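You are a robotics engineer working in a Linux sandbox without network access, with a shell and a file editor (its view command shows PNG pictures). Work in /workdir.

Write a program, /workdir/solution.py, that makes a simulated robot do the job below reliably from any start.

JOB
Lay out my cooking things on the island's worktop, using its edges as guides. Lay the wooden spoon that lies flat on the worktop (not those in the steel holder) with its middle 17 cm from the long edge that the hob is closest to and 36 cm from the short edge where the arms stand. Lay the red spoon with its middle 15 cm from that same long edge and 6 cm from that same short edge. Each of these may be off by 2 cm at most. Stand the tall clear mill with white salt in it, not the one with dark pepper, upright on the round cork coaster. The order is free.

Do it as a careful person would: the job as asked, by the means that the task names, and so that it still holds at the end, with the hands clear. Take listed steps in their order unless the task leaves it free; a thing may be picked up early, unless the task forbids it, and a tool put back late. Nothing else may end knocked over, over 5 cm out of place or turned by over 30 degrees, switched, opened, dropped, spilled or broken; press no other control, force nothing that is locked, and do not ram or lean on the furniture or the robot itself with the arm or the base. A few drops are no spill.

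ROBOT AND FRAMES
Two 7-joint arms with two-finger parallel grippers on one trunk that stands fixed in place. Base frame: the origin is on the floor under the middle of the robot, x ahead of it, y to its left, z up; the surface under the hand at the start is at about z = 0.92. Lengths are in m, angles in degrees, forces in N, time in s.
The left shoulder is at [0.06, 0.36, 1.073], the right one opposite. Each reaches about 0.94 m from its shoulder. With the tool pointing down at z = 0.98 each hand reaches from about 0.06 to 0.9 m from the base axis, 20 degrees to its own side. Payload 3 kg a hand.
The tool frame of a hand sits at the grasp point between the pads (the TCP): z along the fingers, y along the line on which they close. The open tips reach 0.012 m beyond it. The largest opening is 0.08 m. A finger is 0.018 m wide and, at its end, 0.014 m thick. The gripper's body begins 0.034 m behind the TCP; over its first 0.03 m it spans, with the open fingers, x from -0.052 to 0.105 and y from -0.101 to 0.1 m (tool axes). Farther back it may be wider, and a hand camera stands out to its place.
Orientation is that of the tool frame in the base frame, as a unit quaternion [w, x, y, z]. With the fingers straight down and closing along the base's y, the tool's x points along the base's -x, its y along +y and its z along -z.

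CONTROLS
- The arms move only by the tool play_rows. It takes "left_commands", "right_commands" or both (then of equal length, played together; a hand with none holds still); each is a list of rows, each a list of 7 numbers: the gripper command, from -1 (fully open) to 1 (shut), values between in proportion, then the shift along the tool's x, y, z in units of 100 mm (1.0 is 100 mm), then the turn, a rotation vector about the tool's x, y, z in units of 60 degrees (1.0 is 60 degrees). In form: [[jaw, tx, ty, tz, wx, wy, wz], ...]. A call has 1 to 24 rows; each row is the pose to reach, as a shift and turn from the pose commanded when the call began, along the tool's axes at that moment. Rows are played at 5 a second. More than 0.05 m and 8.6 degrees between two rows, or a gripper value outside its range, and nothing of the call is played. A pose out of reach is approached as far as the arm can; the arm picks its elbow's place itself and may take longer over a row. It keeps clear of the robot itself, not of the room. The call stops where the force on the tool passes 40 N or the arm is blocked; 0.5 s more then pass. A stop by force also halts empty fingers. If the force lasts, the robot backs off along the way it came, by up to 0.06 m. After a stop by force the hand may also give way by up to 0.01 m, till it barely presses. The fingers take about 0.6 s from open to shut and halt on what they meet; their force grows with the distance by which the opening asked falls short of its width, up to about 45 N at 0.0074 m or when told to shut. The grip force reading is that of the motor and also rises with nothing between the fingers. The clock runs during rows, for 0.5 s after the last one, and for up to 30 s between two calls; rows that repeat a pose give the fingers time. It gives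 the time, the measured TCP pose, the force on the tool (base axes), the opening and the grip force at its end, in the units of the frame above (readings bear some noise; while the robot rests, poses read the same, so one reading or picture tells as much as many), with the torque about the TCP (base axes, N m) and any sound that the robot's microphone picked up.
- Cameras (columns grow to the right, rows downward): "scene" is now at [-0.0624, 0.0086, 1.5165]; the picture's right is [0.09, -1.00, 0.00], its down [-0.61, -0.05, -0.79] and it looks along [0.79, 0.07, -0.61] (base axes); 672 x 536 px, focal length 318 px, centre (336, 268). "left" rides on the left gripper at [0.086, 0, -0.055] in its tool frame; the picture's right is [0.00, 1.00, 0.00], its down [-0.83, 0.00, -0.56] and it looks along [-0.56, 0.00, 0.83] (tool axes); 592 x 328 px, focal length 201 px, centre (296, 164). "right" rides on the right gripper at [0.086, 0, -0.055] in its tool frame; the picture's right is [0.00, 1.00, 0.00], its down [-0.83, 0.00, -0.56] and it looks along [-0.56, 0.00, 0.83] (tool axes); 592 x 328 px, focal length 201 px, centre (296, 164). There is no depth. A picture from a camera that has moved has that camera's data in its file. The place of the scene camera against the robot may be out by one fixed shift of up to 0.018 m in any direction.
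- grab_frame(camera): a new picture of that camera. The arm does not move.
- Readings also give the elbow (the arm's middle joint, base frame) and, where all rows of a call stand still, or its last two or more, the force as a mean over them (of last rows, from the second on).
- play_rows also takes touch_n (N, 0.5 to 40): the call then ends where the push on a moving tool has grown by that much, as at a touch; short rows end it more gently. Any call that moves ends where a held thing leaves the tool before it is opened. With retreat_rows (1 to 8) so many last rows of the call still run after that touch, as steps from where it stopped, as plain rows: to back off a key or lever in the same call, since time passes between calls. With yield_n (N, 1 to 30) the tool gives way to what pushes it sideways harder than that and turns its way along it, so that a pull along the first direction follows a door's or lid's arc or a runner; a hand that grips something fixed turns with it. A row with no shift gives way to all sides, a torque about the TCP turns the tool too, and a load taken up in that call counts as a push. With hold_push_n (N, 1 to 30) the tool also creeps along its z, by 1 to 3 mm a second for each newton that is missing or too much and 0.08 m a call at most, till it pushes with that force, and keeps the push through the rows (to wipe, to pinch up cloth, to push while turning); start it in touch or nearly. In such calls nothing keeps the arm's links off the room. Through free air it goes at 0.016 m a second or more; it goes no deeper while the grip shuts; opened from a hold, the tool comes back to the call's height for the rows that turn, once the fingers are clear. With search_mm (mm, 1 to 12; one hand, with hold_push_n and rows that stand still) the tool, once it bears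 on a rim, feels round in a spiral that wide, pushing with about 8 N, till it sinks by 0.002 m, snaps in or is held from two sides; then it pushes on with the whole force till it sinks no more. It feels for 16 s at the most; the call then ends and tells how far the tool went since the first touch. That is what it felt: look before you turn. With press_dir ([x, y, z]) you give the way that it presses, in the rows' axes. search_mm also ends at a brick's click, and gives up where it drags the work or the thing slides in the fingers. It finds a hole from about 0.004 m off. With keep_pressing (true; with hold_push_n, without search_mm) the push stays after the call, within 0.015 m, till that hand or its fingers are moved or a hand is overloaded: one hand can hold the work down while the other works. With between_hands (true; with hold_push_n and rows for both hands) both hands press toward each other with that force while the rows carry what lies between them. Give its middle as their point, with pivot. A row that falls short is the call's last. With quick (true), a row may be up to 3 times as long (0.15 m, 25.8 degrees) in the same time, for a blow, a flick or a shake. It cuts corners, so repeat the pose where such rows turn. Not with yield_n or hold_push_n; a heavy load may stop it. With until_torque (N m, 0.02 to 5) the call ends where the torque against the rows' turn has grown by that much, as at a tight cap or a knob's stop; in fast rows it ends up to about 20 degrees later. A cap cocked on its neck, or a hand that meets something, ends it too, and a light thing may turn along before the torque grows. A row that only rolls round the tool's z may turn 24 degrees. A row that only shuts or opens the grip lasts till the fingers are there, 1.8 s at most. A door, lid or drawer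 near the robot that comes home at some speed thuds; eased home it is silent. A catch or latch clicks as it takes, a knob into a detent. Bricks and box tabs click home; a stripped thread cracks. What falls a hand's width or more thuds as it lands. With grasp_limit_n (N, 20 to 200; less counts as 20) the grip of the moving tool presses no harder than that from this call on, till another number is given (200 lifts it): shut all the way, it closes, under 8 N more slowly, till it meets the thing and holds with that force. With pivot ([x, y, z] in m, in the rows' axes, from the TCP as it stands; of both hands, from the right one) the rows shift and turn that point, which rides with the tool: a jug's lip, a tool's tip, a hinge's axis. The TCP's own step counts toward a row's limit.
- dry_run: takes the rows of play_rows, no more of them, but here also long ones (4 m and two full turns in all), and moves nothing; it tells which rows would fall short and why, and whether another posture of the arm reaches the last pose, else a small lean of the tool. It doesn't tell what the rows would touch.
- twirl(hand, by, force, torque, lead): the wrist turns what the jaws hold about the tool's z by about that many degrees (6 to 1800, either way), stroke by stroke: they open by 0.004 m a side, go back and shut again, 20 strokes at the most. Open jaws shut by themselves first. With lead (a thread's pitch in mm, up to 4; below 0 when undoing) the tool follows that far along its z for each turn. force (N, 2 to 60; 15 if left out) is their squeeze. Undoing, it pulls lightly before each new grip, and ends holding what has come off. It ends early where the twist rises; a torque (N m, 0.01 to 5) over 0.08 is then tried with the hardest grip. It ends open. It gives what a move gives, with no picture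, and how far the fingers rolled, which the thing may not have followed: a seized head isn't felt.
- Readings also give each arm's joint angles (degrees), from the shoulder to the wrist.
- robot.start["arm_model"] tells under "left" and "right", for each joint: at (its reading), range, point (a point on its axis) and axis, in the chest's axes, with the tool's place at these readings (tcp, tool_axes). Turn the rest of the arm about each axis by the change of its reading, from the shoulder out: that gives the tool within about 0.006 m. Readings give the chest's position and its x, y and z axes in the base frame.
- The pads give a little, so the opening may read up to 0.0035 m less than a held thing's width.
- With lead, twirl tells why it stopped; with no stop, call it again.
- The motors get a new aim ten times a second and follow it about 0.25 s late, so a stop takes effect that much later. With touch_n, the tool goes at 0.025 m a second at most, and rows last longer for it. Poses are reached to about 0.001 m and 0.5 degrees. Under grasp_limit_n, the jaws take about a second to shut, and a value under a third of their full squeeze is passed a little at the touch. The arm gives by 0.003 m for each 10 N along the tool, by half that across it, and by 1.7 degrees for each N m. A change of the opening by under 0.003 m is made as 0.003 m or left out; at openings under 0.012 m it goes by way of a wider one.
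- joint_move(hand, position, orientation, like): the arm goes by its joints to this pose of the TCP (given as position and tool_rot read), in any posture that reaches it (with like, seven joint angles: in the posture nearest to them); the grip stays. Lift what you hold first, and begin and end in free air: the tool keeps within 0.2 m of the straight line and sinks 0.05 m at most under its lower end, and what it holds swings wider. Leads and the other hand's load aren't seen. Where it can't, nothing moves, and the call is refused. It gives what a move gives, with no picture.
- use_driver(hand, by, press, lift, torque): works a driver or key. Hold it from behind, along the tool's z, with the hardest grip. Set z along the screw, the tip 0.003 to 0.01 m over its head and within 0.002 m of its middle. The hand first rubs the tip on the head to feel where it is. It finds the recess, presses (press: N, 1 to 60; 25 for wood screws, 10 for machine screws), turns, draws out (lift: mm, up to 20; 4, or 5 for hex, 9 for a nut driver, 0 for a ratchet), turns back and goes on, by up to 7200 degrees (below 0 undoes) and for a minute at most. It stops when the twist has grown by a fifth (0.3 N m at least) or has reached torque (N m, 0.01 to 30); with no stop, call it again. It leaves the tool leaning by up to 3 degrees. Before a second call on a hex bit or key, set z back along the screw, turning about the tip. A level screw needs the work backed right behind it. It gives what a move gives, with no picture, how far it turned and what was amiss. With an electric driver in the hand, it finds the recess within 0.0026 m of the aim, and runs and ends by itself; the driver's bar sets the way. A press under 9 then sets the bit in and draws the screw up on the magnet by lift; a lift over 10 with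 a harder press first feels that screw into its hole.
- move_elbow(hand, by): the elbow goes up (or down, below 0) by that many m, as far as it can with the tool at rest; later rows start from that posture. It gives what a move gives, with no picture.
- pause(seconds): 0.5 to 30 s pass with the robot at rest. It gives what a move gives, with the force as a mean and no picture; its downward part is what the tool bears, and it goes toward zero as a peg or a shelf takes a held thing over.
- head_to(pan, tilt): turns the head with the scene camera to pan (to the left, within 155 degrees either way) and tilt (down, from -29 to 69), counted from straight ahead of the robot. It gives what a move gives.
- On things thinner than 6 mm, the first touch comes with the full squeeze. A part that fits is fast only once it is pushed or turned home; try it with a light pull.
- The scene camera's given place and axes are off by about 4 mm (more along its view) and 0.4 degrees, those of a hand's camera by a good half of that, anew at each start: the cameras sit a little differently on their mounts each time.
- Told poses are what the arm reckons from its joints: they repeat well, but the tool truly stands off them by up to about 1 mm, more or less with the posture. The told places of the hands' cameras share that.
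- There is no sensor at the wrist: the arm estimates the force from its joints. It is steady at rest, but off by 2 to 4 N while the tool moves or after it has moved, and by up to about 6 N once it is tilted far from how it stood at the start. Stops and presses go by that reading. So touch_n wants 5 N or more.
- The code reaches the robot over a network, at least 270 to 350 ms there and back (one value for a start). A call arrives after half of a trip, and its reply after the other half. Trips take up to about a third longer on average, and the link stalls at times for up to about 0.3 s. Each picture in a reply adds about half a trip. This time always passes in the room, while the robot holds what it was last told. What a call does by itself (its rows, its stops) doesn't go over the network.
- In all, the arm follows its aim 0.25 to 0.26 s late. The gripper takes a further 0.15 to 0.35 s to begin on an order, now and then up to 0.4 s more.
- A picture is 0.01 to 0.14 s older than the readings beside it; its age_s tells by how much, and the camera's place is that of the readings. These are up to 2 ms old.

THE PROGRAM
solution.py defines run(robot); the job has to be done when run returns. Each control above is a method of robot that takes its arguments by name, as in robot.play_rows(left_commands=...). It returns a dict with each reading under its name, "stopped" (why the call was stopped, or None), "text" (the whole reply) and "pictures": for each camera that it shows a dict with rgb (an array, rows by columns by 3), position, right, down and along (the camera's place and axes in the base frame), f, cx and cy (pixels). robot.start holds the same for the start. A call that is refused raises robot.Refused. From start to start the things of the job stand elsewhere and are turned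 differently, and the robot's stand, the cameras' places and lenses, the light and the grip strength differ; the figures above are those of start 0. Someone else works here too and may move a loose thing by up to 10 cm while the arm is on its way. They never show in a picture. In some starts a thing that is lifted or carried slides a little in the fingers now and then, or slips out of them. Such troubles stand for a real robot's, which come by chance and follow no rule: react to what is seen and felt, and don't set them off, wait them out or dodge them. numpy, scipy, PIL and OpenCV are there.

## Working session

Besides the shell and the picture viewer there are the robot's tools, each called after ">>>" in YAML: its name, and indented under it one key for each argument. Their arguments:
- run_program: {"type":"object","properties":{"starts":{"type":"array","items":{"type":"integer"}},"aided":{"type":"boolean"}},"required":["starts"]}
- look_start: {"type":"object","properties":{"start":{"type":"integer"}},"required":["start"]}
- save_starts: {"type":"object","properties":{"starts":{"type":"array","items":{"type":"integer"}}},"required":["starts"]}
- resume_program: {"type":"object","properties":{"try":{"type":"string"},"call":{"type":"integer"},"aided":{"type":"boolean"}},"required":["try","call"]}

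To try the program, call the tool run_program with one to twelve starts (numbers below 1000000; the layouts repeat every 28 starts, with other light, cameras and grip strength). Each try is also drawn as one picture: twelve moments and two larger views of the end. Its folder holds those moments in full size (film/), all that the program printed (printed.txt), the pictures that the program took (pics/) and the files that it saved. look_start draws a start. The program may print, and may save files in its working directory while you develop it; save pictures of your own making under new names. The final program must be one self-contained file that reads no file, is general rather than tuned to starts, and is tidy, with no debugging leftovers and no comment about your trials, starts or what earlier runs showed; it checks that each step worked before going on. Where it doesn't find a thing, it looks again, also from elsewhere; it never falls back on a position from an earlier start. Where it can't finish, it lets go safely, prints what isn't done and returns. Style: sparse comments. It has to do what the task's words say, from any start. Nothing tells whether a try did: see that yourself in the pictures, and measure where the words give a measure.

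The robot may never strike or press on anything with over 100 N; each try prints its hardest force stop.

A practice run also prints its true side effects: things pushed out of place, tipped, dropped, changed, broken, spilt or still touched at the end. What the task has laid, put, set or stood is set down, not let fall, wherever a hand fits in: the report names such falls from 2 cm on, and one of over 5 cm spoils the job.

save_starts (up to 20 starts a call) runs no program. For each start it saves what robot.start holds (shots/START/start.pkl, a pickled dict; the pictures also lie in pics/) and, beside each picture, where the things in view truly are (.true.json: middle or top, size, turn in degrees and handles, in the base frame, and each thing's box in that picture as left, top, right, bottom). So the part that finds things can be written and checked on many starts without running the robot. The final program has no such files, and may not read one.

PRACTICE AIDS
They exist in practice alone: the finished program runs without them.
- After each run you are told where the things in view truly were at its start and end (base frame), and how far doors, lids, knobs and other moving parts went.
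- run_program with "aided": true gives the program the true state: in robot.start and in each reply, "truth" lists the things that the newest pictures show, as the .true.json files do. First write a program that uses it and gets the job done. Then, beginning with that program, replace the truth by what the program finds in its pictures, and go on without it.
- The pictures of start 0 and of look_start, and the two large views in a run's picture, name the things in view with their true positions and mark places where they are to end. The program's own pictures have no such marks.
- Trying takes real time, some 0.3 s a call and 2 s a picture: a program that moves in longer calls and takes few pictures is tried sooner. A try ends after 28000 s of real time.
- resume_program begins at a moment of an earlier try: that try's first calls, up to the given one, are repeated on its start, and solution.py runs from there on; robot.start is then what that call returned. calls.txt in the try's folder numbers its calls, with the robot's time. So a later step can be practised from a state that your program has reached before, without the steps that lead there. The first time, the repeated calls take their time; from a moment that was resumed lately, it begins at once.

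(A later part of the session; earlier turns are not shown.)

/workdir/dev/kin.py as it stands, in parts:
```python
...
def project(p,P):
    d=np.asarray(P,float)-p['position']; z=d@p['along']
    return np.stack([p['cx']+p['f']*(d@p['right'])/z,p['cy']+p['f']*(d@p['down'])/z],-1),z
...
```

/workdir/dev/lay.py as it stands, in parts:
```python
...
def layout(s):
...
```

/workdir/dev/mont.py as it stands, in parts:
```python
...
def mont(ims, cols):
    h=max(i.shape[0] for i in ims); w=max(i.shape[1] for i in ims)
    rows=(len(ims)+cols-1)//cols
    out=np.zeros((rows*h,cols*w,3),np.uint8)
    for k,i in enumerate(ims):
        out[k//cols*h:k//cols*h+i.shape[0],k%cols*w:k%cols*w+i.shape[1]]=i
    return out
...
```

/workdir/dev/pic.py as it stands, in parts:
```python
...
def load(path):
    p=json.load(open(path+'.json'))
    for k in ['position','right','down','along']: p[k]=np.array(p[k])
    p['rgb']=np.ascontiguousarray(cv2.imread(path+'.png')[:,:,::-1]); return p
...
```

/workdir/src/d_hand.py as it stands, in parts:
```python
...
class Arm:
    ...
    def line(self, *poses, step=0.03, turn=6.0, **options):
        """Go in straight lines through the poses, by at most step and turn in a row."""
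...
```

>>> run_program:
  starts: [112,113,114,115,116,117,118,119,120,121,122,123]
  aided: true

```text
start 112: the program ran to its end; ended at 28 s after 14 calls; force stops 0; side effects: none; picture: runs/005_start112/film.png
truly, at the start (base frame, m): wooden spoon middle [0.526, 0.236, 0.927], turned 90.0 degrees; island far end top [0.5, 0.03, 0.92], turned 90.0 degrees; silicone spoon middle [0.387, 0.013, 0.927], turned 90.0 degrees; salt mill middle [0.88, -0.42, 1.085], turned 158.0 degrees; cork coaster middle [0.394, -0.286, 0.923], turned -91.0 degrees; wooden spoon middle [0.675, -0.258, 1.117], turned -153.0 degrees; wooden spoon middle [0.695, -0.216, 1.104], turned 129.0 degrees; wooden spoon middle [0.692, -0.235, 1.08], turned 131.0 degrees; silicone spatula middle [0.719, -0.213, 1.077], turned 121.0 degrees; utensil holder middle [0.715, -0.245, 1.02], turned 90.0 degrees; right front burner cap middle [0.892, 0.167, 0.949], turned -180.0 degrees; right hob grate middle [0.892, 0.052, 0.949], turned -180.0 degrees
truly, at the end (base frame, m): wooden spoon middle [0.526, 0.236, 0.927], turned 90.0 degrees; island far end top [0.5, 0.03, 0.92], turned 90.0 degrees; silicone spoon middle [0.387, 0.013, 0.927], turned 90.0 degrees; salt mill middle [0.88, -0.42, 1.085], turned 158.0 degrees; cork coaster middle [0.394, -0.286, 0.923], turned -91.0 degrees; salt mill top middle [0.88, -0.42, 1.277], turned to 0.0 degrees (shut 0.0, open 360.0); wooden spoon middle [0.675, -0.258, 1.117], turned -153.0 degrees; right front burner cap middle [0.892, 0.167, 0.949], turned -180.0 degrees; right hob grate middle [0.892, 0.052, 0.949], turned -180.0 degrees; wooden spoon middle [0.692, -0.235, 1.08], turned 131.0 degrees; wooden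 spoon middle [0.695, -0.216, 1.104], turned 129.0 degrees; silicone spatula middle [0.719, -0.213, 1.077], turned 121.0 degrees
truly, parts that move: salt mill top turns from 0 (shut) to 360 (open) degrees: 0 at the start, 0 to 0 on the way, 0 at the end
r1 12.9 [-25.  15. -24.  97.  92. 110.  69.] [ 0.616 -0.614  1.278]
l1 17.6 [  8.  10.  -2. 102.  98.  72.  67.] [0.708 0.12  1.274]
top 24.6 [  55.  -38.   -2.  132.  -33.   65. -119.] [0.383 0.08  1.284]
close 27.7 [ 42.  -1. -11. 115. -29.  86. -52.] [0.526 0.196 1.107]

start 113: the program ran to its end; ended at 28 s after 14 calls; force stops 0; side effects: none; picture: runs/005_start113/film.png
truly, at the start (base frame, m): wooden spoon middle [0.338, -0.069, 0.927], turned 90.0 degrees; island far end top [0.5, 0.03, 0.92], turned 90.0 degrees; silicone spoon middle [0.446, 0.08, 0.927], turned 90.0 degrees; salt mill middle [0.968, -0.342, 1.085], turned 62.0 degrees; cork coaster middle [0.5, -0.243, 0.923], turned -150.0 degrees; wooden spoon middle [0.695, -0.216, 1.104], turned 129.0 degrees; wooden spoon middle [0.675, -0.258, 1.117], turned -153.0 degrees; wooden spoon middle [0.692, -0.235, 1.08], turned 131.0 degrees; silicone spatula middle [0.719, -0.213, 1.077], turned 121.0 degrees; utensil holder middle [0.715, -0.245, 1.02], turned 90.0 degrees
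truly, at the end (base frame, m): wooden spoon middle [0.338, -0.069, 0.927], turned 90.0 degrees; island far end top [0.5, 0.03, 0.92], turned 90.0 degrees; silicone spoon middle [0.446, 0.08, 0.927], turned 90.0 degrees; salt mill middle [0.968, -0.342, 1.085], turned 62.0 degrees; cork coaster middle [0.5, -0.243, 0.923], turned -150.0 degrees; wooden spoon middle [0.695, -0.216, 1.104], turned 129.0 degrees; wooden spoon middle [0.675, -0.258, 1.117], turned -153.0 degrees; wooden spoon middle [0.692, -0.235, 1.08], turned 131.0 degrees; silicone spatula middle [0.719, -0.213, 1.077], turned 121.0 degrees; utensil holder middle [0.715, -0.245, 1.02], turned 90.0 degrees; salt mill top middle [0.968, -0.342, 1.277], turned to -0.0 degrees (shut 0.0, open 360.0)
truly, parts that move: salt mill top turns from 0 (shut) to 360 (open) degrees: -0 at the start, -0 to -0 on the way, -0 at the end
r1 11.9 [-24.  15. -25.  98.  93. 110.  69.] [ 0.616 -0.614  1.277]
l1 16.7 [ 13.  10.  -8. 102.  99.  73.  67.] [0.707 0.12  1.274]
top 23.7 [  55.  -38.   -2.  132.  -33.   65. -119.] [0.384 0.079 1.284]
close 27.5 [ 63.  19.   3.  86. -15. 106. -24.] [ 0.338 -0.109  1.107]

start 114: the program ran to its end; ended at 28 s after 14 calls; force stops 0; side effects: none; picture: runs/005_start114/film.png
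truly, at the start (base frame, m): wooden spoon middle [0.527, 0.105, 0.927], turned 90.0 degrees; island far end top [0.5, 0.03, 0.92], turned 90.0 degrees; silicone spoon middle [0.688, 0.042, 0.927], turned 90.0 degrees; salt mill middle [0.823, -0.432, 1.085], turned 22.0 degrees; cork coaster middle [0.348, -0.087, 0.923], turned -79.0 degrees; wooden spoon middle [0.695, -0.216, 1.104], turned 129.0 degrees; wooden spoon middle [0.675, -0.258, 1.117], turned -153.0 degrees; wooden spoon middle [0.692, -0.235, 1.08], turned 131.0 degrees; silicone spatula middle [0.719, -0.213, 1.077], turned 121.0 degrees; utensil holder middle [0.715, -0.245, 1.02], turned 90.0 degrees; salt mill top middle [0.823, -0.432, 1.277], turned to 0.0 degrees (shut 0.0, open 360.0)
truly, at the end (base frame, m): wooden spoon middle [0.527, 0.105, 0.927], turned 90.0 degrees; island far end top [0.5, 0.03, 0.92], turned 90.0 degrees; silicone spoon middle [0.688, 0.042, 0.927], turned 90.0 degrees; salt mill middle [0.823, -0.432, 1.085], turned 22.0 degrees; cork coaster middle [0.348, -0.087, 0.923], turned -79.0 degrees; salt mill top middle [0.823, -0.432, 1.277], turned to 0.0 degrees (shut 0.0, open 360.0); wooden spoon middle [0.695, -0.216, 1.104], turned 129.0 degrees; silicone spatula middle [0.719, -0.213, 1.077], turned 121.0 degrees; wooden spoon middle [0.692, -0.235, 1.08], turned 131.0 degrees; wooden spoon middle [0.675, -0.258, 1.117], turned -153.0 degrees; utensil holder middle [0.715, -0.245, 1.02], turned 90.0 degrees; right hob grate middle [0.892, 0.052, 0.949], turned -180.0 degrees; right front burner cap middle [0.892, 0.167, 0.949], turned -180.0 degrees; right back burner cap middle [0.892, -0.058, 0.949], turned -180.0 degrees
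truly, parts that move: salt mill top turns from 0 (shut) to 360 (open) degrees: 0 at the start, 0 to 0 on the way, 0 at the end
r1 12.0 [-24.  15. -25.  97.  93. 110.  69.] [ 0.616 -0.614  1.278]
l1 16.9 [ 15.  10.  -9. 101.  99.  73.  67.] [0.708 0.12  1.274]
top 24.0 [  55.  -38.   -3.  132.  -34.   65. -119.] [0.384 0.08  1.284]
close 27.4 [ 49.  13.  -8.  96. -23.  94. -46.] [0.527 0.065 1.106]

start 115: the program ran to its end; ended at 28 s after 14 calls; force stops 0; side effects: none; picture: runs/005_start115/film.png
truly, at the start (base frame, m): wooden spoon middle [0.606, 0.154, 0.927], turned 90.0 degrees; island far end top [0.5, -0.02, 0.92], turned 90.0 degrees; silicone spoon middle [0.537, 0.095, 0.927], turned 90.0 degrees; salt mill middle [0.902, -0.419, 1.085], turned -25.0 degrees; cork coaster middle [0.486, -0.273, 0.923], turned 170.0 degrees; wooden spoon middle [0.675, -0.308, 1.117], turned -153.0 degrees; wooden spoon middle [0.695, -0.266, 1.104], turned 129.0 degrees; wooden spoon middle [0.692, -0.285, 1.08], turned 131.0 degrees; silicone spatula middle [0.719, -0.263, 1.077], turned 121.0 degrees; utensil holder middle [0.715, -0.295, 1.02], turned 90.0 degrees; salt mill top middle [0.902, -0.419, 1.277], turned to -0.0 degrees (shut 0.0, open 360.0)
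truly, at the end (base frame, m): wooden spoon middle [0.606, 0.154, 0.927], turned 90.0 degrees; island far end top [0.5, -0.02, 0.92], turned 90.0 degrees; silicone spoon middle [0.537, 0.095, 0.927], turned 90.0 degrees; salt mill middle [0.902, -0.419, 1.085], turned -25.0 degrees; cork coaster middle [0.486, -0.273, 0.923], turned 170.0 degrees; right front burner cap middle [0.892, 0.117, 0.949], turned -180.0 degrees; right hob grate middle [0.892, 0.002, 0.949], turned -180.0 degrees; salt mill top middle [0.902, -0.419, 1.277], turned to -0.0 degrees (shut 0.0, open 360.0); wooden spoon middle [0.695, -0.266, 1.104], turned 129.0 degrees; wooden spoon middle [0.675, -0.308, 1.117], turned -153.0 degrees; silicone spatula middle [0.719, -0.263, 1.077], turned 121.0 degrees; right back burner cap middle [0.892, -0.108, 0.949], turned 180.0 degrees; wooden spoon middle [0.692, -0.285, 1.08], turned 131.0 degrees; utensil holder middle [0.715, -0.295, 1.02], turned 90.0 degrees
truly, parts that move: salt mill top turns from 0 (shut) to 360 (open) degrees: -0 at the start, -0 to -0 on the way, -0 at the end
r1 11.8 [-38.  22. -15.  88.  92. 113.  71.] [ 0.616 -0.663  1.277]
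l1 17.5 [ 12.  11.  -1.  99. 100.  67.  67.] [0.708 0.071 1.275]
top 24.4 [  56.  -30.   -0.  126.  -33.   65. -115.] [0.384 0.03  1.285]
close 27.4 [ 43.  19. -11.  89. -25.  92. -54.] [0.606 0.114 1.106]

start 116: the program ran to its end; ended at 29 s after 14 calls; force stops 0; side effects: none; picture: runs/005_start116/film.png
truly, at the start (base frame, m): wooden spoon middle [0.587, 0.264, 0.927], turned 90.0 degrees; island far end top [0.5, 0.03, 0.92], turned 90.0 degrees; silicone spoon middle [0.398, 0.106, 0.927], turned 90.0 degrees; salt mill middle [0.837, -0.43, 1.085], turned 87.0 degrees; cork coaster middle [0.345, -0.192, 0.923], turned -162.0 degrees; wooden spoon middle [0.675, -0.258, 1.117], turned -153.0 degrees; wooden spoon middle [0.695, -0.216, 1.104], turned 129.0 degrees; wooden spoon middle [0.692, -0.235, 1.08], turned 131.0 degrees; silicone spatula middle [0.719, -0.213, 1.077], turned 121.0 degrees; utensil holder middle [0.715, -0.245, 1.02], turned 90.0 degrees; salt mill top middle [0.837, -0.43, 1.277], turned to -0.0 degrees (shut 0.0, open 360.0); right back burner cap middle [0.892, -0.058, 0.949], turned -180.0 degrees
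truly, at the end (base frame, m): wooden spoon middle [0.587, 0.264, 0.927], turned 90.0 degrees; island far end top [0.5, 0.03, 0.92], turned 90.0 degrees; silicone spoon middle [0.398, 0.106, 0.927], turned 90.0 degrees; salt mill middle [0.837, -0.43, 1.085], turned 87.0 degrees; cork coaster middle [0.345, -0.192, 0.923], turned -162.0 degrees; salt mill top middle [0.837, -0.43, 1.277], turned to -0.0 degrees (shut 0.0, open 360.0); right front burner cap middle [0.892, 0.167, 0.949], turned -180.0 degrees; wooden spoon middle [0.675, -0.258, 1.117], turned -153.0 degrees; right hob grate middle [0.892, 0.052, 0.949], turned -180.0 degrees; wooden spoon middle [0.692, -0.235, 1.08], turned 131.0 degrees; wooden spoon middle [0.695, -0.216, 1.104], turned 129.0 degrees; right back burner cap middle [0.892, -0.058, 0.949], turned -180.0 degrees
truly, parts that move: salt mill top turns from 0 (shut) to 360 (open) degrees: -0 at the start, -0 to -0 on the way, -0 at the end
r1 13.6 [-26.  15. -23.  97.  92. 110.  69.] [ 0.616 -0.614  1.277]
l1 18.2 [  7.  10.  -1. 101.  98.  72.  67.] [0.708 0.12  1.274]
top 25.1 [  55.  -38.   -3.  132.  -33.   65. -119.] [0.384 0.08  1.284]
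close 28.1 [ 40.   6. -16. 107. -29.  83. -58.] [0.587 0.224 1.106]

start 117: the program ran to its end; ended at 27 s after 14 calls; force stops 0; side effects: none; picture: runs/005_start117/film.png
truly, at the start (base frame, m): wooden spoon middle [0.405, 0.06, 0.927], turned 90.0 degrees; island far end top [0.5, 0.03, 0.92], turned 90.0 degrees; silicone spoon middle [0.599, 0.02, 0.927], turned 90.0 degrees; salt mill middle [0.865, -0.225, 1.085], turned 39.0 degrees; cork coaster middle [0.525, -0.228, 0.923], turned 143.0 degrees; wooden spoon middle [0.675, -0.258, 1.117], turned -153.0 degrees; wooden spoon middle [0.695, -0.216, 1.104], turned 129.0 degrees; wooden spoon middle [0.692, -0.235, 1.08], turned 131.0 degrees; silicone spatula middle [0.719, -0.213, 1.077], turned 121.0 degrees; utensil holder middle [0.715, -0.245, 1.02], turned 90.0 degrees; salt mill top middle [0.865, -0.225, 1.277], turned to -0.0 degrees (shut 0.0, open 360.0)
truly, at the end (base frame, m): wooden spoon middle [0.405, 0.06, 0.927], turned 90.0 degrees; island far end top [0.5, 0.03, 0.92], turned 90.0 degrees; silicone spoon middle [0.599, 0.02, 0.927], turned 90.0 degrees; salt mill middle [0.865, -0.225, 1.085], turned 39.0 degrees; cork coaster middle [0.525, -0.228, 0.923], turned 143.0 degrees; wooden spoon middle [0.695, -0.216, 1.104], turned 129.0 degrees; wooden spoon middle [0.692, -0.235, 1.08], turned 131.0 degrees; wooden spoon middle [0.675, -0.258, 1.117], turned -153.0 degrees; silicone spatula middle [0.719, -0.213, 1.077], turned 121.0 degrees; utensil holder middle [0.715, -0.245, 1.02], turned 90.0 degrees
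truly, parts that move: salt mill top turns from 0 (shut) to 360 (open) degrees: -0 at the start, -0 to -0 on the way, -0 at the end
r1 11.2 [-25.  15. -24.  98.  92. 110.  68.] [ 0.615 -0.613  1.277]
l1 15.8 [  8.  10.  -2. 102.  98.  72.  67.] [0.708 0.12  1.274]
top 22.7 [  54.  -38.   -2.  132.  -33.   65. -119.] [0.384 0.08  1.284]
close 26.2 [ 55.   4.  -2. 107. -20.  96. -34.] [0.405 0.02  1.106]

start 118: the program ran to its end; ended at 30 s after 14 calls; force stops 0; side effects: none; picture: runs/005_start118/film.png
truly, at the start (base frame, m): wooden spoon middle [0.351, 0.177, 0.927], turned 90.0 degrees; island far end top [0.5, 0.08, 0.92], turned 90.0 degrees; silicone spoon middle [0.559, 0.203, 0.927], turned 90.0 degrees; salt mill middle [0.953, -0.339, 1.085], turned 1.0 degrees; cork coaster middle [0.44, -0.256, 0.923], turned -136.0 degrees; wooden spoon middle [0.675, -0.208, 1.117], turned -153.0 degrees; wooden spoon middle [0.695, -0.166, 1.104], turned 129.0 degrees; wooden spoon middle [0.692, -0.185, 1.08], turned 131.0 degrees; silicone spatula middle [0.719, -0.163, 1.077], turned 121.0 degrees; utensil holder middle [0.715, -0.195, 1.02], turned 90.0 degrees
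truly, at the end (base frame, m): wooden spoon middle [0.351, 0.177, 0.927], turned 90.0 degrees; island far end top [0.5, 0.08, 0.92], turned 90.0 degrees; silicone spoon middle [0.559, 0.203, 0.927], turned 90.0 degrees; salt mill middle [0.953, -0.339, 1.085], turned 1.0 degrees; cork coaster middle [0.44, -0.256, 0.923], turned -136.0 degrees; wooden spoon middle [0.675, -0.208, 1.117], turned -153.0 degrees; salt mill top middle [0.953, -0.339, 1.277], turned to -0.0 degrees (shut 0.0, open 360.0); wooden spoon middle [0.692, -0.185, 1.08], turned 131.0 degrees; wooden spoon middle [0.695, -0.166, 1.104], turned 129.0 degrees
truly, parts that move: salt mill top turns from 0 (shut) to 360 (open) degrees: -0 at the start, -0 to -0 on the way, -0 at the end
r1 12.5 [-12.   9. -33. 105.  92. 106.  67.] [ 0.616 -0.563  1.277]
l1 18.0 [  5.  10.  -4. 102.  96.  78.  68.] [0.708 0.171 1.274]
top 25.4 [  38.  -45.    5.  138.  -23.   61. -131.] [0.384 0.13  1.285]
close 29.2 [ 40. -18.   9. 132. -20.  92. -38.] [0.351 0.137 1.106]

start 119: the program ran to its end; ended at 28 s after 14 calls; force stops 0; side effects: none; picture: runs/005_start119/film.png
truly, at the start (base frame, m): wooden spoon middle [0.511, 0.034, 0.927], turned 90.0 degrees; island far end top [0.5, 0.13, 0.92], turned 90.0 degrees; silicone spoon middle [0.647, 0.132, 0.927], turned 90.0 degrees; salt mill middle [0.998, -0.313, 1.085], turned -111.0 degrees; cork coaster middle [0.375, -0.195, 0.923], turned -124.0 degrees; wooden spoon middle [0.675, -0.158, 1.117], turned -153.0 degrees; wooden spoon middle [0.695, -0.116, 1.104], turned 129.0 degrees; wooden spoon middle [0.692, -0.135, 1.08], turned 131.0 degrees; silicone spatula middle [0.719, -0.113, 1.077], turned 121.0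 degrees; utensil holder middle [0.715, -0.145, 1.02], turned 90.0 degrees; right front burner cap middle [0.892, 0.267, 0.949], turned -180.0 degrees; right hob grate middle [0.892, 0.152, 0.949], turned -180.0 degrees
truly, at the end (base frame, m): wooden spoon middle [0.511, 0.034, 0.927], turned 90.0 degrees; island far end top [0.5, 0.13, 0.92], turned 90.0 degrees; silicone spoon middle [0.647, 0.132, 0.927], turned 90.0 degrees; salt mill middle [0.998, -0.313, 1.085], turned -111.0 degrees; cork coaster middle [0.375, -0.195, 0.923], turned -124.0 degrees; wooden spoon middle [0.695, -0.116, 1.104], turned 129.0 degrees; wooden spoon middle [0.692, -0.135, 1.08], turned 131.0 degrees; silicone spatula middle [0.719, -0.113, 1.077], turned 121.0 degrees; wooden spoon middle [0.675, -0.158, 1.117], turned -153.0 degrees; utensil holder middle [0.715, -0.145, 1.02], turned 90.0 degrees; right hob grate middle [0.892, 0.152, 0.949], turned -180.0 degrees; right back burner cap middle [0.892, 0.042, 0.949], turned 180.0 degrees; salt mill top middle [0.998, -0.313, 1.277], turned to -0.0 degrees (shut 0.0, open 360.0)
truly, parts that move: salt mill top turns from 0 (shut) to 360 (open) degrees: -0 at the start, -0 to -0 on the way, -0 at the end
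r1 12.1 [  5.   3. -44. 112.  92.  99.  66.] [ 0.616 -0.513  1.277]
l1 16.8 [  2.  10.  -7. 102.  95.  83.  68.] [0.708 0.221 1.274]
top 24.1 [  39.  -51.   -0.  142.  -25.   62. -135.] [0.384 0.18  1.285]
close 27.5 [ 31.  -7.  -0. 116.  -4.  73. -58.] [0.511 0.113 1.138]

start 120: the program ran to its end; ended at 27 s after 14 calls; force stops 0; side effects: none; picture: runs/005_start120/film.png
truly, at the start (base frame, m): wooden spoon middle [0.59, -0.011, 0.927], turned 90.0 degrees; island far end top [0.55, 0.03, 0.92], turned 90.0 degrees; silicone spoon middle [0.369, -0.044, 0.927], turned 90.0 degrees; salt mill middle [0.935, -0.29, 1.085], turned -129.0 degrees; cork coaster middle [0.498, -0.278, 0.923], turned 105.0 degrees; wooden spoon middle [0.725, -0.258, 1.117], turned -153.0 degrees; wooden spoon middle [0.745, -0.216, 1.104], turned 129.0 degrees; wooden spoon middle [0.742, -0.235, 1.08], turned 131.0 degrees; silicone spatula middle [0.769, -0.213, 1.077], turned 121.0 degrees; utensil holder middle [0.765, -0.245, 1.02], turned 90.0 degrees; salt mill top middle [0.935, -0.29, 1.277], turned to -0.0 degrees (shut 0.0, open 360.0)
truly, at the end (base frame, m): wooden spoon middle [0.59, -0.011, 0.927], turned 90.0 degrees; island far end top [0.55, 0.03, 0.92], turned 90.0 degrees; silicone spoon middle [0.369, -0.044, 0.927], turned 90.0 degrees; salt mill middle [0.935, -0.29, 1.085], turned -129.0 degrees; cork coaster middle [0.498, -0.278, 0.923], turned 105.0 degrees; wooden spoon middle [0.745, -0.216, 1.104], turned 129.0 degrees; wooden spoon middle [0.742, -0.235, 1.08], turned 131.0 degrees; silicone spatula middle [0.769, -0.213, 1.077], turned 121.0 degrees; wooden spoon middle [0.725, -0.258, 1.117], turned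 -153.0 degrees; utensil holder middle [0.765, -0.245, 1.02], turned 90.0 degrees; right hob grate middle [0.942, 0.052, 0.949], turned -180.0 degrees; right back burner cap middle [0.942, -0.058, 0.949], turned -180.0 degrees; salt mill top middle [0.935, -0.29, 1.277], turned to -0.0 degrees (shut 0.0, open 360.0); right front burner cap middle [0.942, 0.167, 0.949], turned -180.0 degrees
truly, parts that move: salt mill top turns from 0 (shut) to 360 (open) degrees: -0 at the start, -0 to -0 on the way, -0 at the end
r1 11.2 [-31.  21. -14.  88.  93. 105.  72.] [ 0.666 -0.613  1.278]
l1 15.9 [ 4. 19.  2. 89. 96. 72. 71.] [0.758 0.121 1.274]
top 23.2 [  31.  -32.   10.  129.  -22.   56. -131.] [0.434 0.08  1.285]
close 26.7 [ 39.  23.  -1.  79. -14.  90. -50.] [0.59  0.004 1.121]

start 121: the program ran to its end; ended at 28 s after 14 calls; force stops 0; side effects: none; picture: runs/005_start121/film.png
truly, at the start (base frame, m): wooden spoon middle [0.683, 0.21, 0.927], turned 90.0 degrees; island far end top [0.55, 0.08, 0.92], turned 90.0 degrees; silicone spoon middle [0.535, 0.053, 0.927], turned 90.0 degrees; salt mill middle [0.916, -0.232, 1.085], turned -158.0 degrees; cork coaster middle [0.549, -0.243, 0.923], turned 32.0 degrees; wooden spoon middle [0.725, -0.208, 1.117], turned -153.0 degrees; wooden spoon middle [0.745, -0.166, 1.104], turned 129.0 degrees; wooden spoon middle [0.742, -0.185, 1.08], turned 131.0 degrees; silicone spatula middle [0.769, -0.163, 1.077], turned 121.0 degrees; utensil holder middle [0.765, -0.195, 1.02], turned 90.0 degrees
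truly, at the end (base frame, m): wooden spoon middle [0.683, 0.21, 0.927], turned 90.0 degrees; island far end top [0.55, 0.08, 0.92], turned 90.0 degrees; silicone spoon middle [0.535, 0.053, 0.927], turned 90.0 degrees; salt mill middle [0.916, -0.232, 1.085], turned -158.0 degrees; cork coaster middle [0.549, -0.243, 0.923], turned 32.0 degrees; right front burner cap middle [0.942, 0.217, 0.949], turned -180.0 degrees; right hob grate middle [0.942, 0.102, 0.949], turned -180.0 degrees; wooden spoon middle [0.745, -0.166, 1.104], turned 129.0 degrees; silicone spatula middle [0.769, -0.163, 1.077], turned 121.0 degrees; right back burner cap middle [0.942, -0.008, 0.949], turned 180.0 degrees; wooden spoon middle [0.742, -0.185, 1.08], turned 131.0 degrees; wooden spoon middle [0.725, -0.208, 1.117], turned -153.0 degrees; utensil holder middle [0.765, -0.195, 1.02], turned 90.0 degrees; salt mill top middle [0.916, -0.232, 1.277], turned to -0.0 degrees (shut 0.0, open 360.0)
truly, parts that move: salt mill top turns from 0 (shut) to 360 (open) degrees: -0 at the start, -0 to -0 on the way, -0 at the end
r1 11.5 [-20.  15. -21.  97.  95. 102.  69.] [ 0.666 -0.564  1.277]
l1 16.3 [-2. 19.  3. 90. 94. 76. 71.] [0.758 0.171 1.275]
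top 23.9 [  32.  -38.    5.  134.  -22.   55. -135.] [0.434 0.13  1.285]
close 27.5 [ 30.  27.  -5.  77. -28.  92. -62.] [0.683 0.17  1.106]

start 122: the program ran to its end; ended at 29 s after 14 calls; force stops 0; side effects: none; picture: runs/005_start122/film.png
truly, at the start (base frame, m): wooden spoon middle [0.324, 0.189, 0.927], turned 90.0 degrees; island far end top [0.5, 0.03, 0.92], turned 90.0 degrees; silicone spoon middle [0.406, -0.048, 0.927], turned 90.0 degrees; salt mill middle [0.709, -0.357, 1.085], turned -71.0 degrees; cork coaster middle [0.43, -0.278, 0.923], turned 125.0 degrees; wooden spoon middle [0.675, -0.258, 1.117], turned -153.0 degrees; wooden spoon middle [0.695, -0.216, 1.104], turned 129.0 degrees; wooden spoon middle [0.692, -0.235, 1.08], turned 131.0 degrees; silicone spatula middle [0.719, -0.213, 1.077], turned 121.0 degrees; utensil holder middle [0.715, -0.245, 1.02], turned 90.0 degrees
truly, at the end (base frame, m): wooden spoon middle [0.324, 0.189, 0.927], turned 90.0 degrees; island far end top [0.5, 0.03, 0.92], turned 90.0 degrees; silicone spoon middle [0.406, -0.048, 0.927], turned 90.0 degrees; salt mill middle [0.709, -0.357, 1.085], turned -71.0 degrees; cork coaster middle [0.43, -0.278, 0.923], turned 125.0 degrees; salt mill top middle [0.709, -0.357, 1.277], turned to -0.0 degrees (shut 0.0, open 360.0); wooden spoon middle [0.675, -0.258, 1.117], turned -153.0 degrees; wooden spoon middle [0.692, -0.235, 1.08], turned 131.0 degrees; wooden spoon middle [0.695, -0.216, 1.104], turned 129.0 degrees
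truly, parts that move: salt mill top turns from 0 (shut) to 360 (open) degrees: -0 at the start, -0 to -0 on the way, -0 at the end
r1 12.4 [-27.  15. -22.  98.  92. 109.  69.] [ 0.616 -0.613  1.277]
l1 18.0 [  9.  10.  -3. 102.  98.  72.  67.] [0.708 0.122 1.274]
top 25.1 [  55.  -38.   -3.  132.  -33.   65. -119.] [0.384 0.08  1.285]
close 28.7 [ 46. -22.   5. 136. -19.  93. -36.] [0.324 0.149 1.106]

start 123: the program ran to its end; ended at 28 s after 14 calls; force stops 0; side effects: none; picture: runs/005_start123/film.png
truly, at the start (base frame, m): wooden spoon middle [0.404, 0.088, 0.927], turned 90.0 degrees; island far end top [0.5, 0.03, 0.92], turned 90.0 degrees; silicone spoon middle [0.643, 0.076, 0.927], turned 90.0 degrees; salt mill middle [0.972, -0.242, 1.085], turned -160.0 degrees; cork coaster middle [0.505, -0.224, 0.923], turned -150.0 degrees; wooden spoon middle [0.695, -0.216, 1.104], turned 129.0 degrees; wooden spoon middle [0.675, -0.258, 1.117], turned -153.0 degrees; wooden spoon middle [0.692, -0.235, 1.08], turned 131.0 degrees; silicone spatula middle [0.719, -0.213, 1.077], turned 121.0 degrees; utensil holder middle [0.715, -0.245, 1.02], turned 90.0 degrees
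truly, at the end (base frame, m): wooden spoon middle [0.404, 0.088, 0.927], turned 90.0 degrees; island far end top [0.5, 0.03, 0.92], turned 90.0 degrees; silicone spoon middle [0.643, 0.076, 0.927], turned 90.0 degrees; salt mill middle [0.972, -0.242, 1.085], turned -160.0 degrees; cork coaster middle [0.505, -0.224, 0.923], turned -150.0 degrees; wooden spoon middle [0.695, -0.216, 1.104], turned 129.0 degrees; wooden spoon middle [0.675, -0.258, 1.117], turned -153.0 degrees; wooden spoon middle [0.692, -0.235, 1.08], turned 131.0 degrees; silicone spatula middle [0.719, -0.213, 1.077], turned 121.0 degrees; utensil holder middle [0.715, -0.245, 1.02], turned 90.0 degrees
truly, parts that move: salt mill top turns from 0 (shut) to 360 (open) degrees: -0 at the start, -0 to -0 on the way, -0 at the end
r1 11.7 [-25.  15. -24.  97.  93. 110.  69.] [ 0.616 -0.613  1.277]
l1 16.6 [ 12.  10.  -6. 101.  98.  73.  68.] [0.708 0.121 1.274]
top 23.6 [  55.  -38.   -3.  132.  -33.   65. -119.] [0.384 0.08  1.285]
close 27.1 [ 52.   0.  -1. 112. -20.  95. -35.] [0.404 0.048 1.107]
```

```bash
cd /workdir; cat > dev/data.py <<'E'
import pickle,glob,numpy as np
def survey(s):
    d=pickle.load(open(glob.glob(f'/workdir/runs/005_start{s}/log.pkl')[0],'rb'))
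    return d['start'],{e['tag']:e for e in d['log']}
E
python3 - <<'E'
import sys; sys.path.insert(0,'dev')
import cv2; from mont import mont; from data import *
ims=[]
for s in [114,117,122,123]:
    st,L=survey(s)
    ims+=[L[t]['pic']['rgb'][:,:,::-1] for t in ['r1','l1','top']]
cv2.imwrite('view/a.png',mont(ims,3))
E
```

```text
(no output)
```

View /workdir/view/a.png

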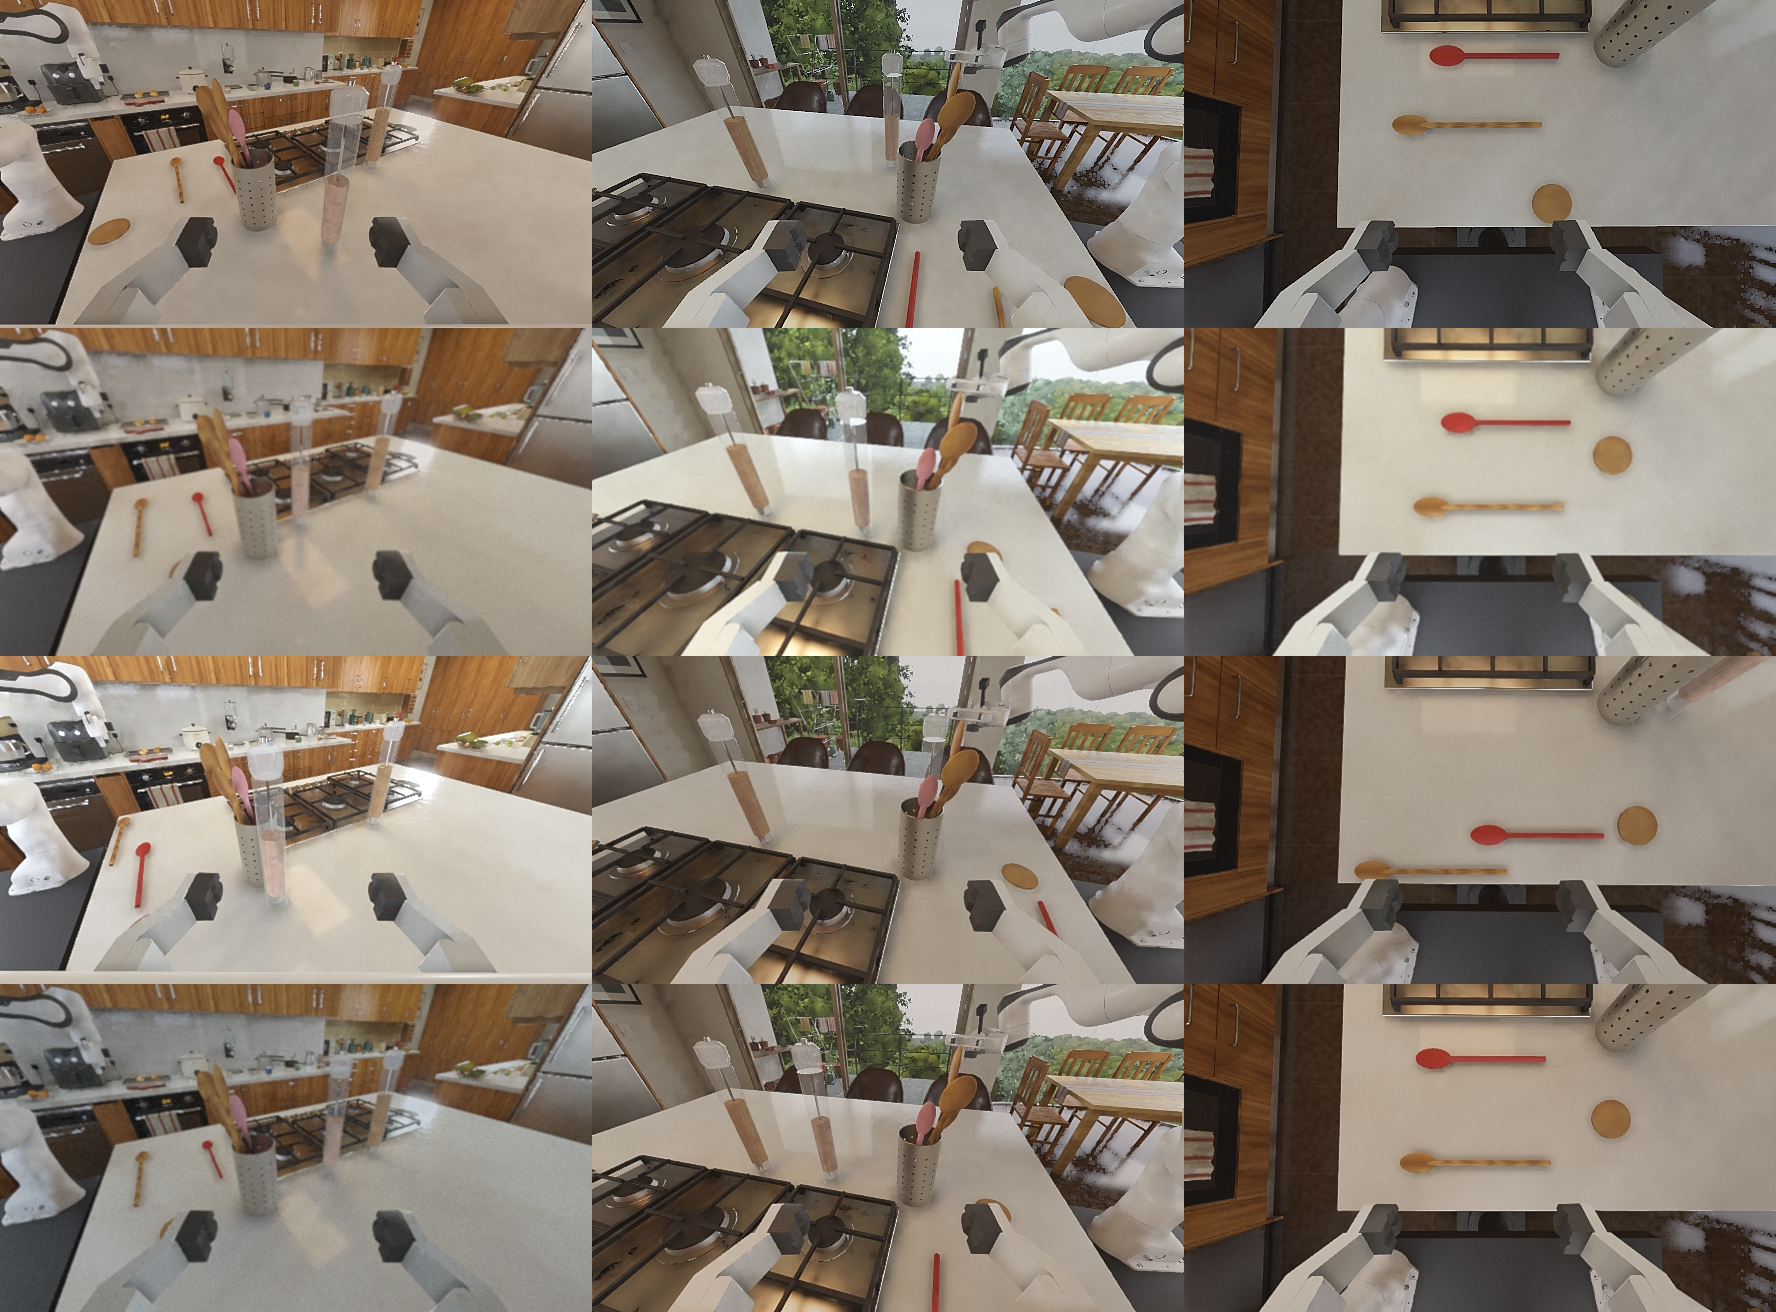

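```bash
cd /workdir; cat > dev/col.py <<'E'
import sys; sys.path.insert(0,'dev')
import cv2,numpy as np
from data import *; from lay import layout; from kin import project
np.set_printoptions(precision=2,suppress=True,linewidth=200)
def samp(p,P):
    uv,z=project(p,P); im=cv2.GaussianBlur(p['rgb'].astype(np.float32),(0,0),0.7)
    ok=(uv[:,0]>0)&(uv[:,0]<im.shape[1]-1)&(uv[:,1]>0)&(uv[:,1]<im.shape[0]-1)
    if ok.sum()<2: return np.full(3,np.nan)
    return np.median(im[uv[ok,1].round().astype(int),uv[ok,0].round().astype(int)],0)
res={}
for s in range(112,124):
    st,L=survey(s); T=layout(s%28); sh=T['shift']
    col=lambda xy,a,b: np.c_[np.tile(xy,(20,1)),np.linspace(a,b,20)]
    for tag in ['scene','r1','l1','top']:
        p=L[tag]['pic']
        g=np.stack(np.meshgrid(np.arange(0.33,1.0,0.02),np.arange(-0.6,0.35,0.02)),-1).reshape(-1,2)+sh
        g=g[(g[:,0]-sh[0]<0.72)|(g[:,1]-sh[1]<-0.2)]
        w=samp(p,np.c_[g,np.full(len(g),0.92)])
        things={'salt':col(T['salt mill'][:2],1.0,1.11),'pepper':col(sh+[1.23,-0.21],1.0,1.11),'holder':col(T['utensil holder'][:2],0.96,1.07),
          'coaster':col(T['cork coaster'][:2],0.926,0.926),'wood':T['wooden spoon']+np.outer(np.linspace(-.15,.15,20),[0,1,0]),'red':T['silicone spoon']+np.outer(np.linspace(-.13,.13,20),[0,1,0]),
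          'spat':np.array([[0.705+sh[0],-0.186+sh[1],1.19]]*3)}
        for n,P in things.items():
            c=np.log(samp(p,P)/w); res.setdefault((n,tag),[]).append([c[0]-c[1],c[1]-c[2],c.mean()])
        res.setdefault(('white',tag),[]).append([np.log(w[0]/w[1]),np.log(w[1]/w[2]),w.mean()])
for k in sorted(res):
    a=np.array(res[k]); 
    if np.isnan(a).all(): continue
    print(k,'med',np.nanmedian(a,0),'lo',np.nanpercentile(a,15,axis=0),'hi',np.nanpercentile(a,85,axis=0))
E
python3 dev/col.py
```

```text
('coaster', 'l1') med [ 0.22  0.38 -0.43] lo [ 0.01  0.02 -0.49] hi [ 0.23  0.4  -0.25]
('coaster', 'r1') med [-0.03 -0.03 -0.3 ] lo [-0.06 -0.07 -0.71] hi [ 0.06  0.12 -0.1 ]
('coaster', 'scene') med [ 0.24  0.4  -0.46] lo [ 0.22  0.39 -0.49] hi [ 0.26  0.42 -0.42]
('coaster', 'top') med [ 0.24  0.42 -0.48] lo [ 0.23  0.39 -0.49] hi [ 0.25  0.43 -0.47]
('holder', 'l1') med [ 0.05  0.08 -0.34] lo [ 0.05  0.07 -0.36] hi [ 0.07  0.09 -0.31]
('holder', 'r1') med [-0.01  0.01 -0.29] lo [-0.01 -0.   -0.32] hi [ 0.    0.02 -0.27]
('holder', 'scene') med [ 0.03  0.06 -0.31] lo [ 0.02  0.04 -0.32] hi [ 0.04  0.06 -0.27]
('holder', 'top') med [ 0.04  0.07 -0.28] lo [ 0.03  0.06 -0.31] hi [ 0.05  0.08 -0.25]
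('pepper', 'l1') med [0.01 0.01 0.05] lo [ 0.    0.01 -0.16] hi [0.07 0.06 0.1 ]
('pepper', 'r1') med [ 0.12  0.15 -0.3 ] lo [ 0.12  0.14 -0.33] hi [ 0.13  0.17 -0.29]
('pepper', 'scene') med [ 0.17  0.16 -0.35] lo [ 0.06  0.05 -0.44] hi [ 0.18  0.18 -0.12]
('red', 'l1') med [ 0.63  0.02 -0.55] lo [ 0.01  0.   -0.79] hi [0.86 0.07 0.05]
('red', 'r1') med [ 0.7   0.09 -0.69] lo [ 0.53  0.05 -0.8 ] hi [ 0.8   0.1  -0.58]
('red', 'scene') med [ 0.56  0.05 -0.55] lo [ 0.23  0.02 -0.71] hi [ 0.78  0.07 -0.11]
('red', 'top') med [ 0.86  0.06 -0.77] lo [ 0.68  0.02 -0.82] hi [ 0.93  0.1  -0.57]
('salt', 'l1') med [ 0.16  0.08 -0.34] lo [ 0.15  0.07 -0.36] hi [ 0.17  0.09 -0.29]
('salt', 'r1') med [ 0.09  0.01 -0.14] lo [ 0.09 -0.01 -0.16] hi [ 0.09  0.01 -0.11]
('salt', 'scene') med [ 0.12  0.04 -0.24] lo [ 0.08  0.02 -0.46] hi [ 0.17  0.08 -0.13]
('salt', 'top') med [ 0.12  0.05 -0.42] lo [ 0.12  0.05 -0.42] hi [ 0.12  0.05 -0.42]
('spat', 'l1') med [ 0.39 -0.04 -0.32] lo [ 0.38 -0.05 -0.35] hi [ 0.39 -0.03 -0.31]
('spat', 'r1') med [ 0.27 -0.14 -0.19] lo [ 0.26 -0.15 -0.23] hi [ 0.29 -0.13 -0.18]
('spat', 'scene') med [ 0.31  0.31 -0.68] lo [ 0.25  0.25 -0.81] hi [ 0.33  0.37 -0.53]
('white', 'l1') med [  0.04   0.08 155.49] lo [  0.02   0.05 149.99] hi [  0.07   0.1  174.84]
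('white', 'r1') med [  0.06   0.11 157.69] lo [  0.05   0.08 150.59] hi [  0.08   0.11 172.54]
('white', 'scene') med [  0.05   0.08 158.92] lo [  0.02   0.06 150.22] hi [  0.06   0.09 171.03]
('white', 'top') med [  0.04   0.08 161.06] lo [  0.02   0.06 151.41] hi [  0.07   0.1  180.22]
('wood', 'l1') med [ 0.23  0.3  -0.42] lo [-0.   -0.   -0.52] hi [0.29 0.41 0.09]
('wood', 'r1') med [ 0.22  0.3  -0.47] lo [ 0.2   0.25 -0.52] hi [ 0.26  0.37 -0.41]
('wood', 'scene') med [ 0.18  0.24 -0.33] lo [ 0.07  0.11 -0.49] hi [ 0.24  0.36 -0.04]
('wood', 'top') med [ 0.24  0.35 -0.45] lo [ 0.2   0.29 -0.48] hi [ 0.27  0.41 -0.33]
```

```bash
cd /workdir; python3 - <<'E'
import sys; sys.path.insert(0,'dev')
import cv2,numpy as np; from mont import mont; from data import *; from lay import layout; from kin import project
ims=[]
for s,n in [(114,'wooden spoon'),(117,'wooden spoon'),(115,'silicone spoon'),(113,'silicone spoon'),(122,'wooden spoon')]:
    st,L=survey(s); T=layout(s%28); p=L['close' if s!=113 else 'top']['pic']; c=T[n]
    X,Y=np.meshgrid(np.arange(-0.04,0.04,0.0003),np.arange(-0.2,0.2,0.0003),indexing='ij')
    uv,z=project(p,np.stack([X+c[0],Y+c[1],np.full_like(X,0.93)],-1))
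    im=cv2.remap(np.ascontiguousarray(p['rgb'][:,:,::-1]),uv[...,0].astype(np.float32),uv[...,1].astype(np.float32),cv2.INTER_CUBIC)
    for y in np.arange(-0.2,0.2,0.01):
        u=int((y+0.2)/0.0003); cv2.line(im,(u,0),(u,25 if round(y*100)%5==0 else 10),(255,0,0),1)
    for x in np.arange(-0.04,0.04,0.01):
        v=int((x+0.04)/0.0003); cv2.line(im,(0,v),(15,v),(255,0,0),1)
    ims.append(im[20:-20] if False else im)
cv2.imwrite('view/a.png',mont(ims[:4],1))
E
```

```text
(no output)
```

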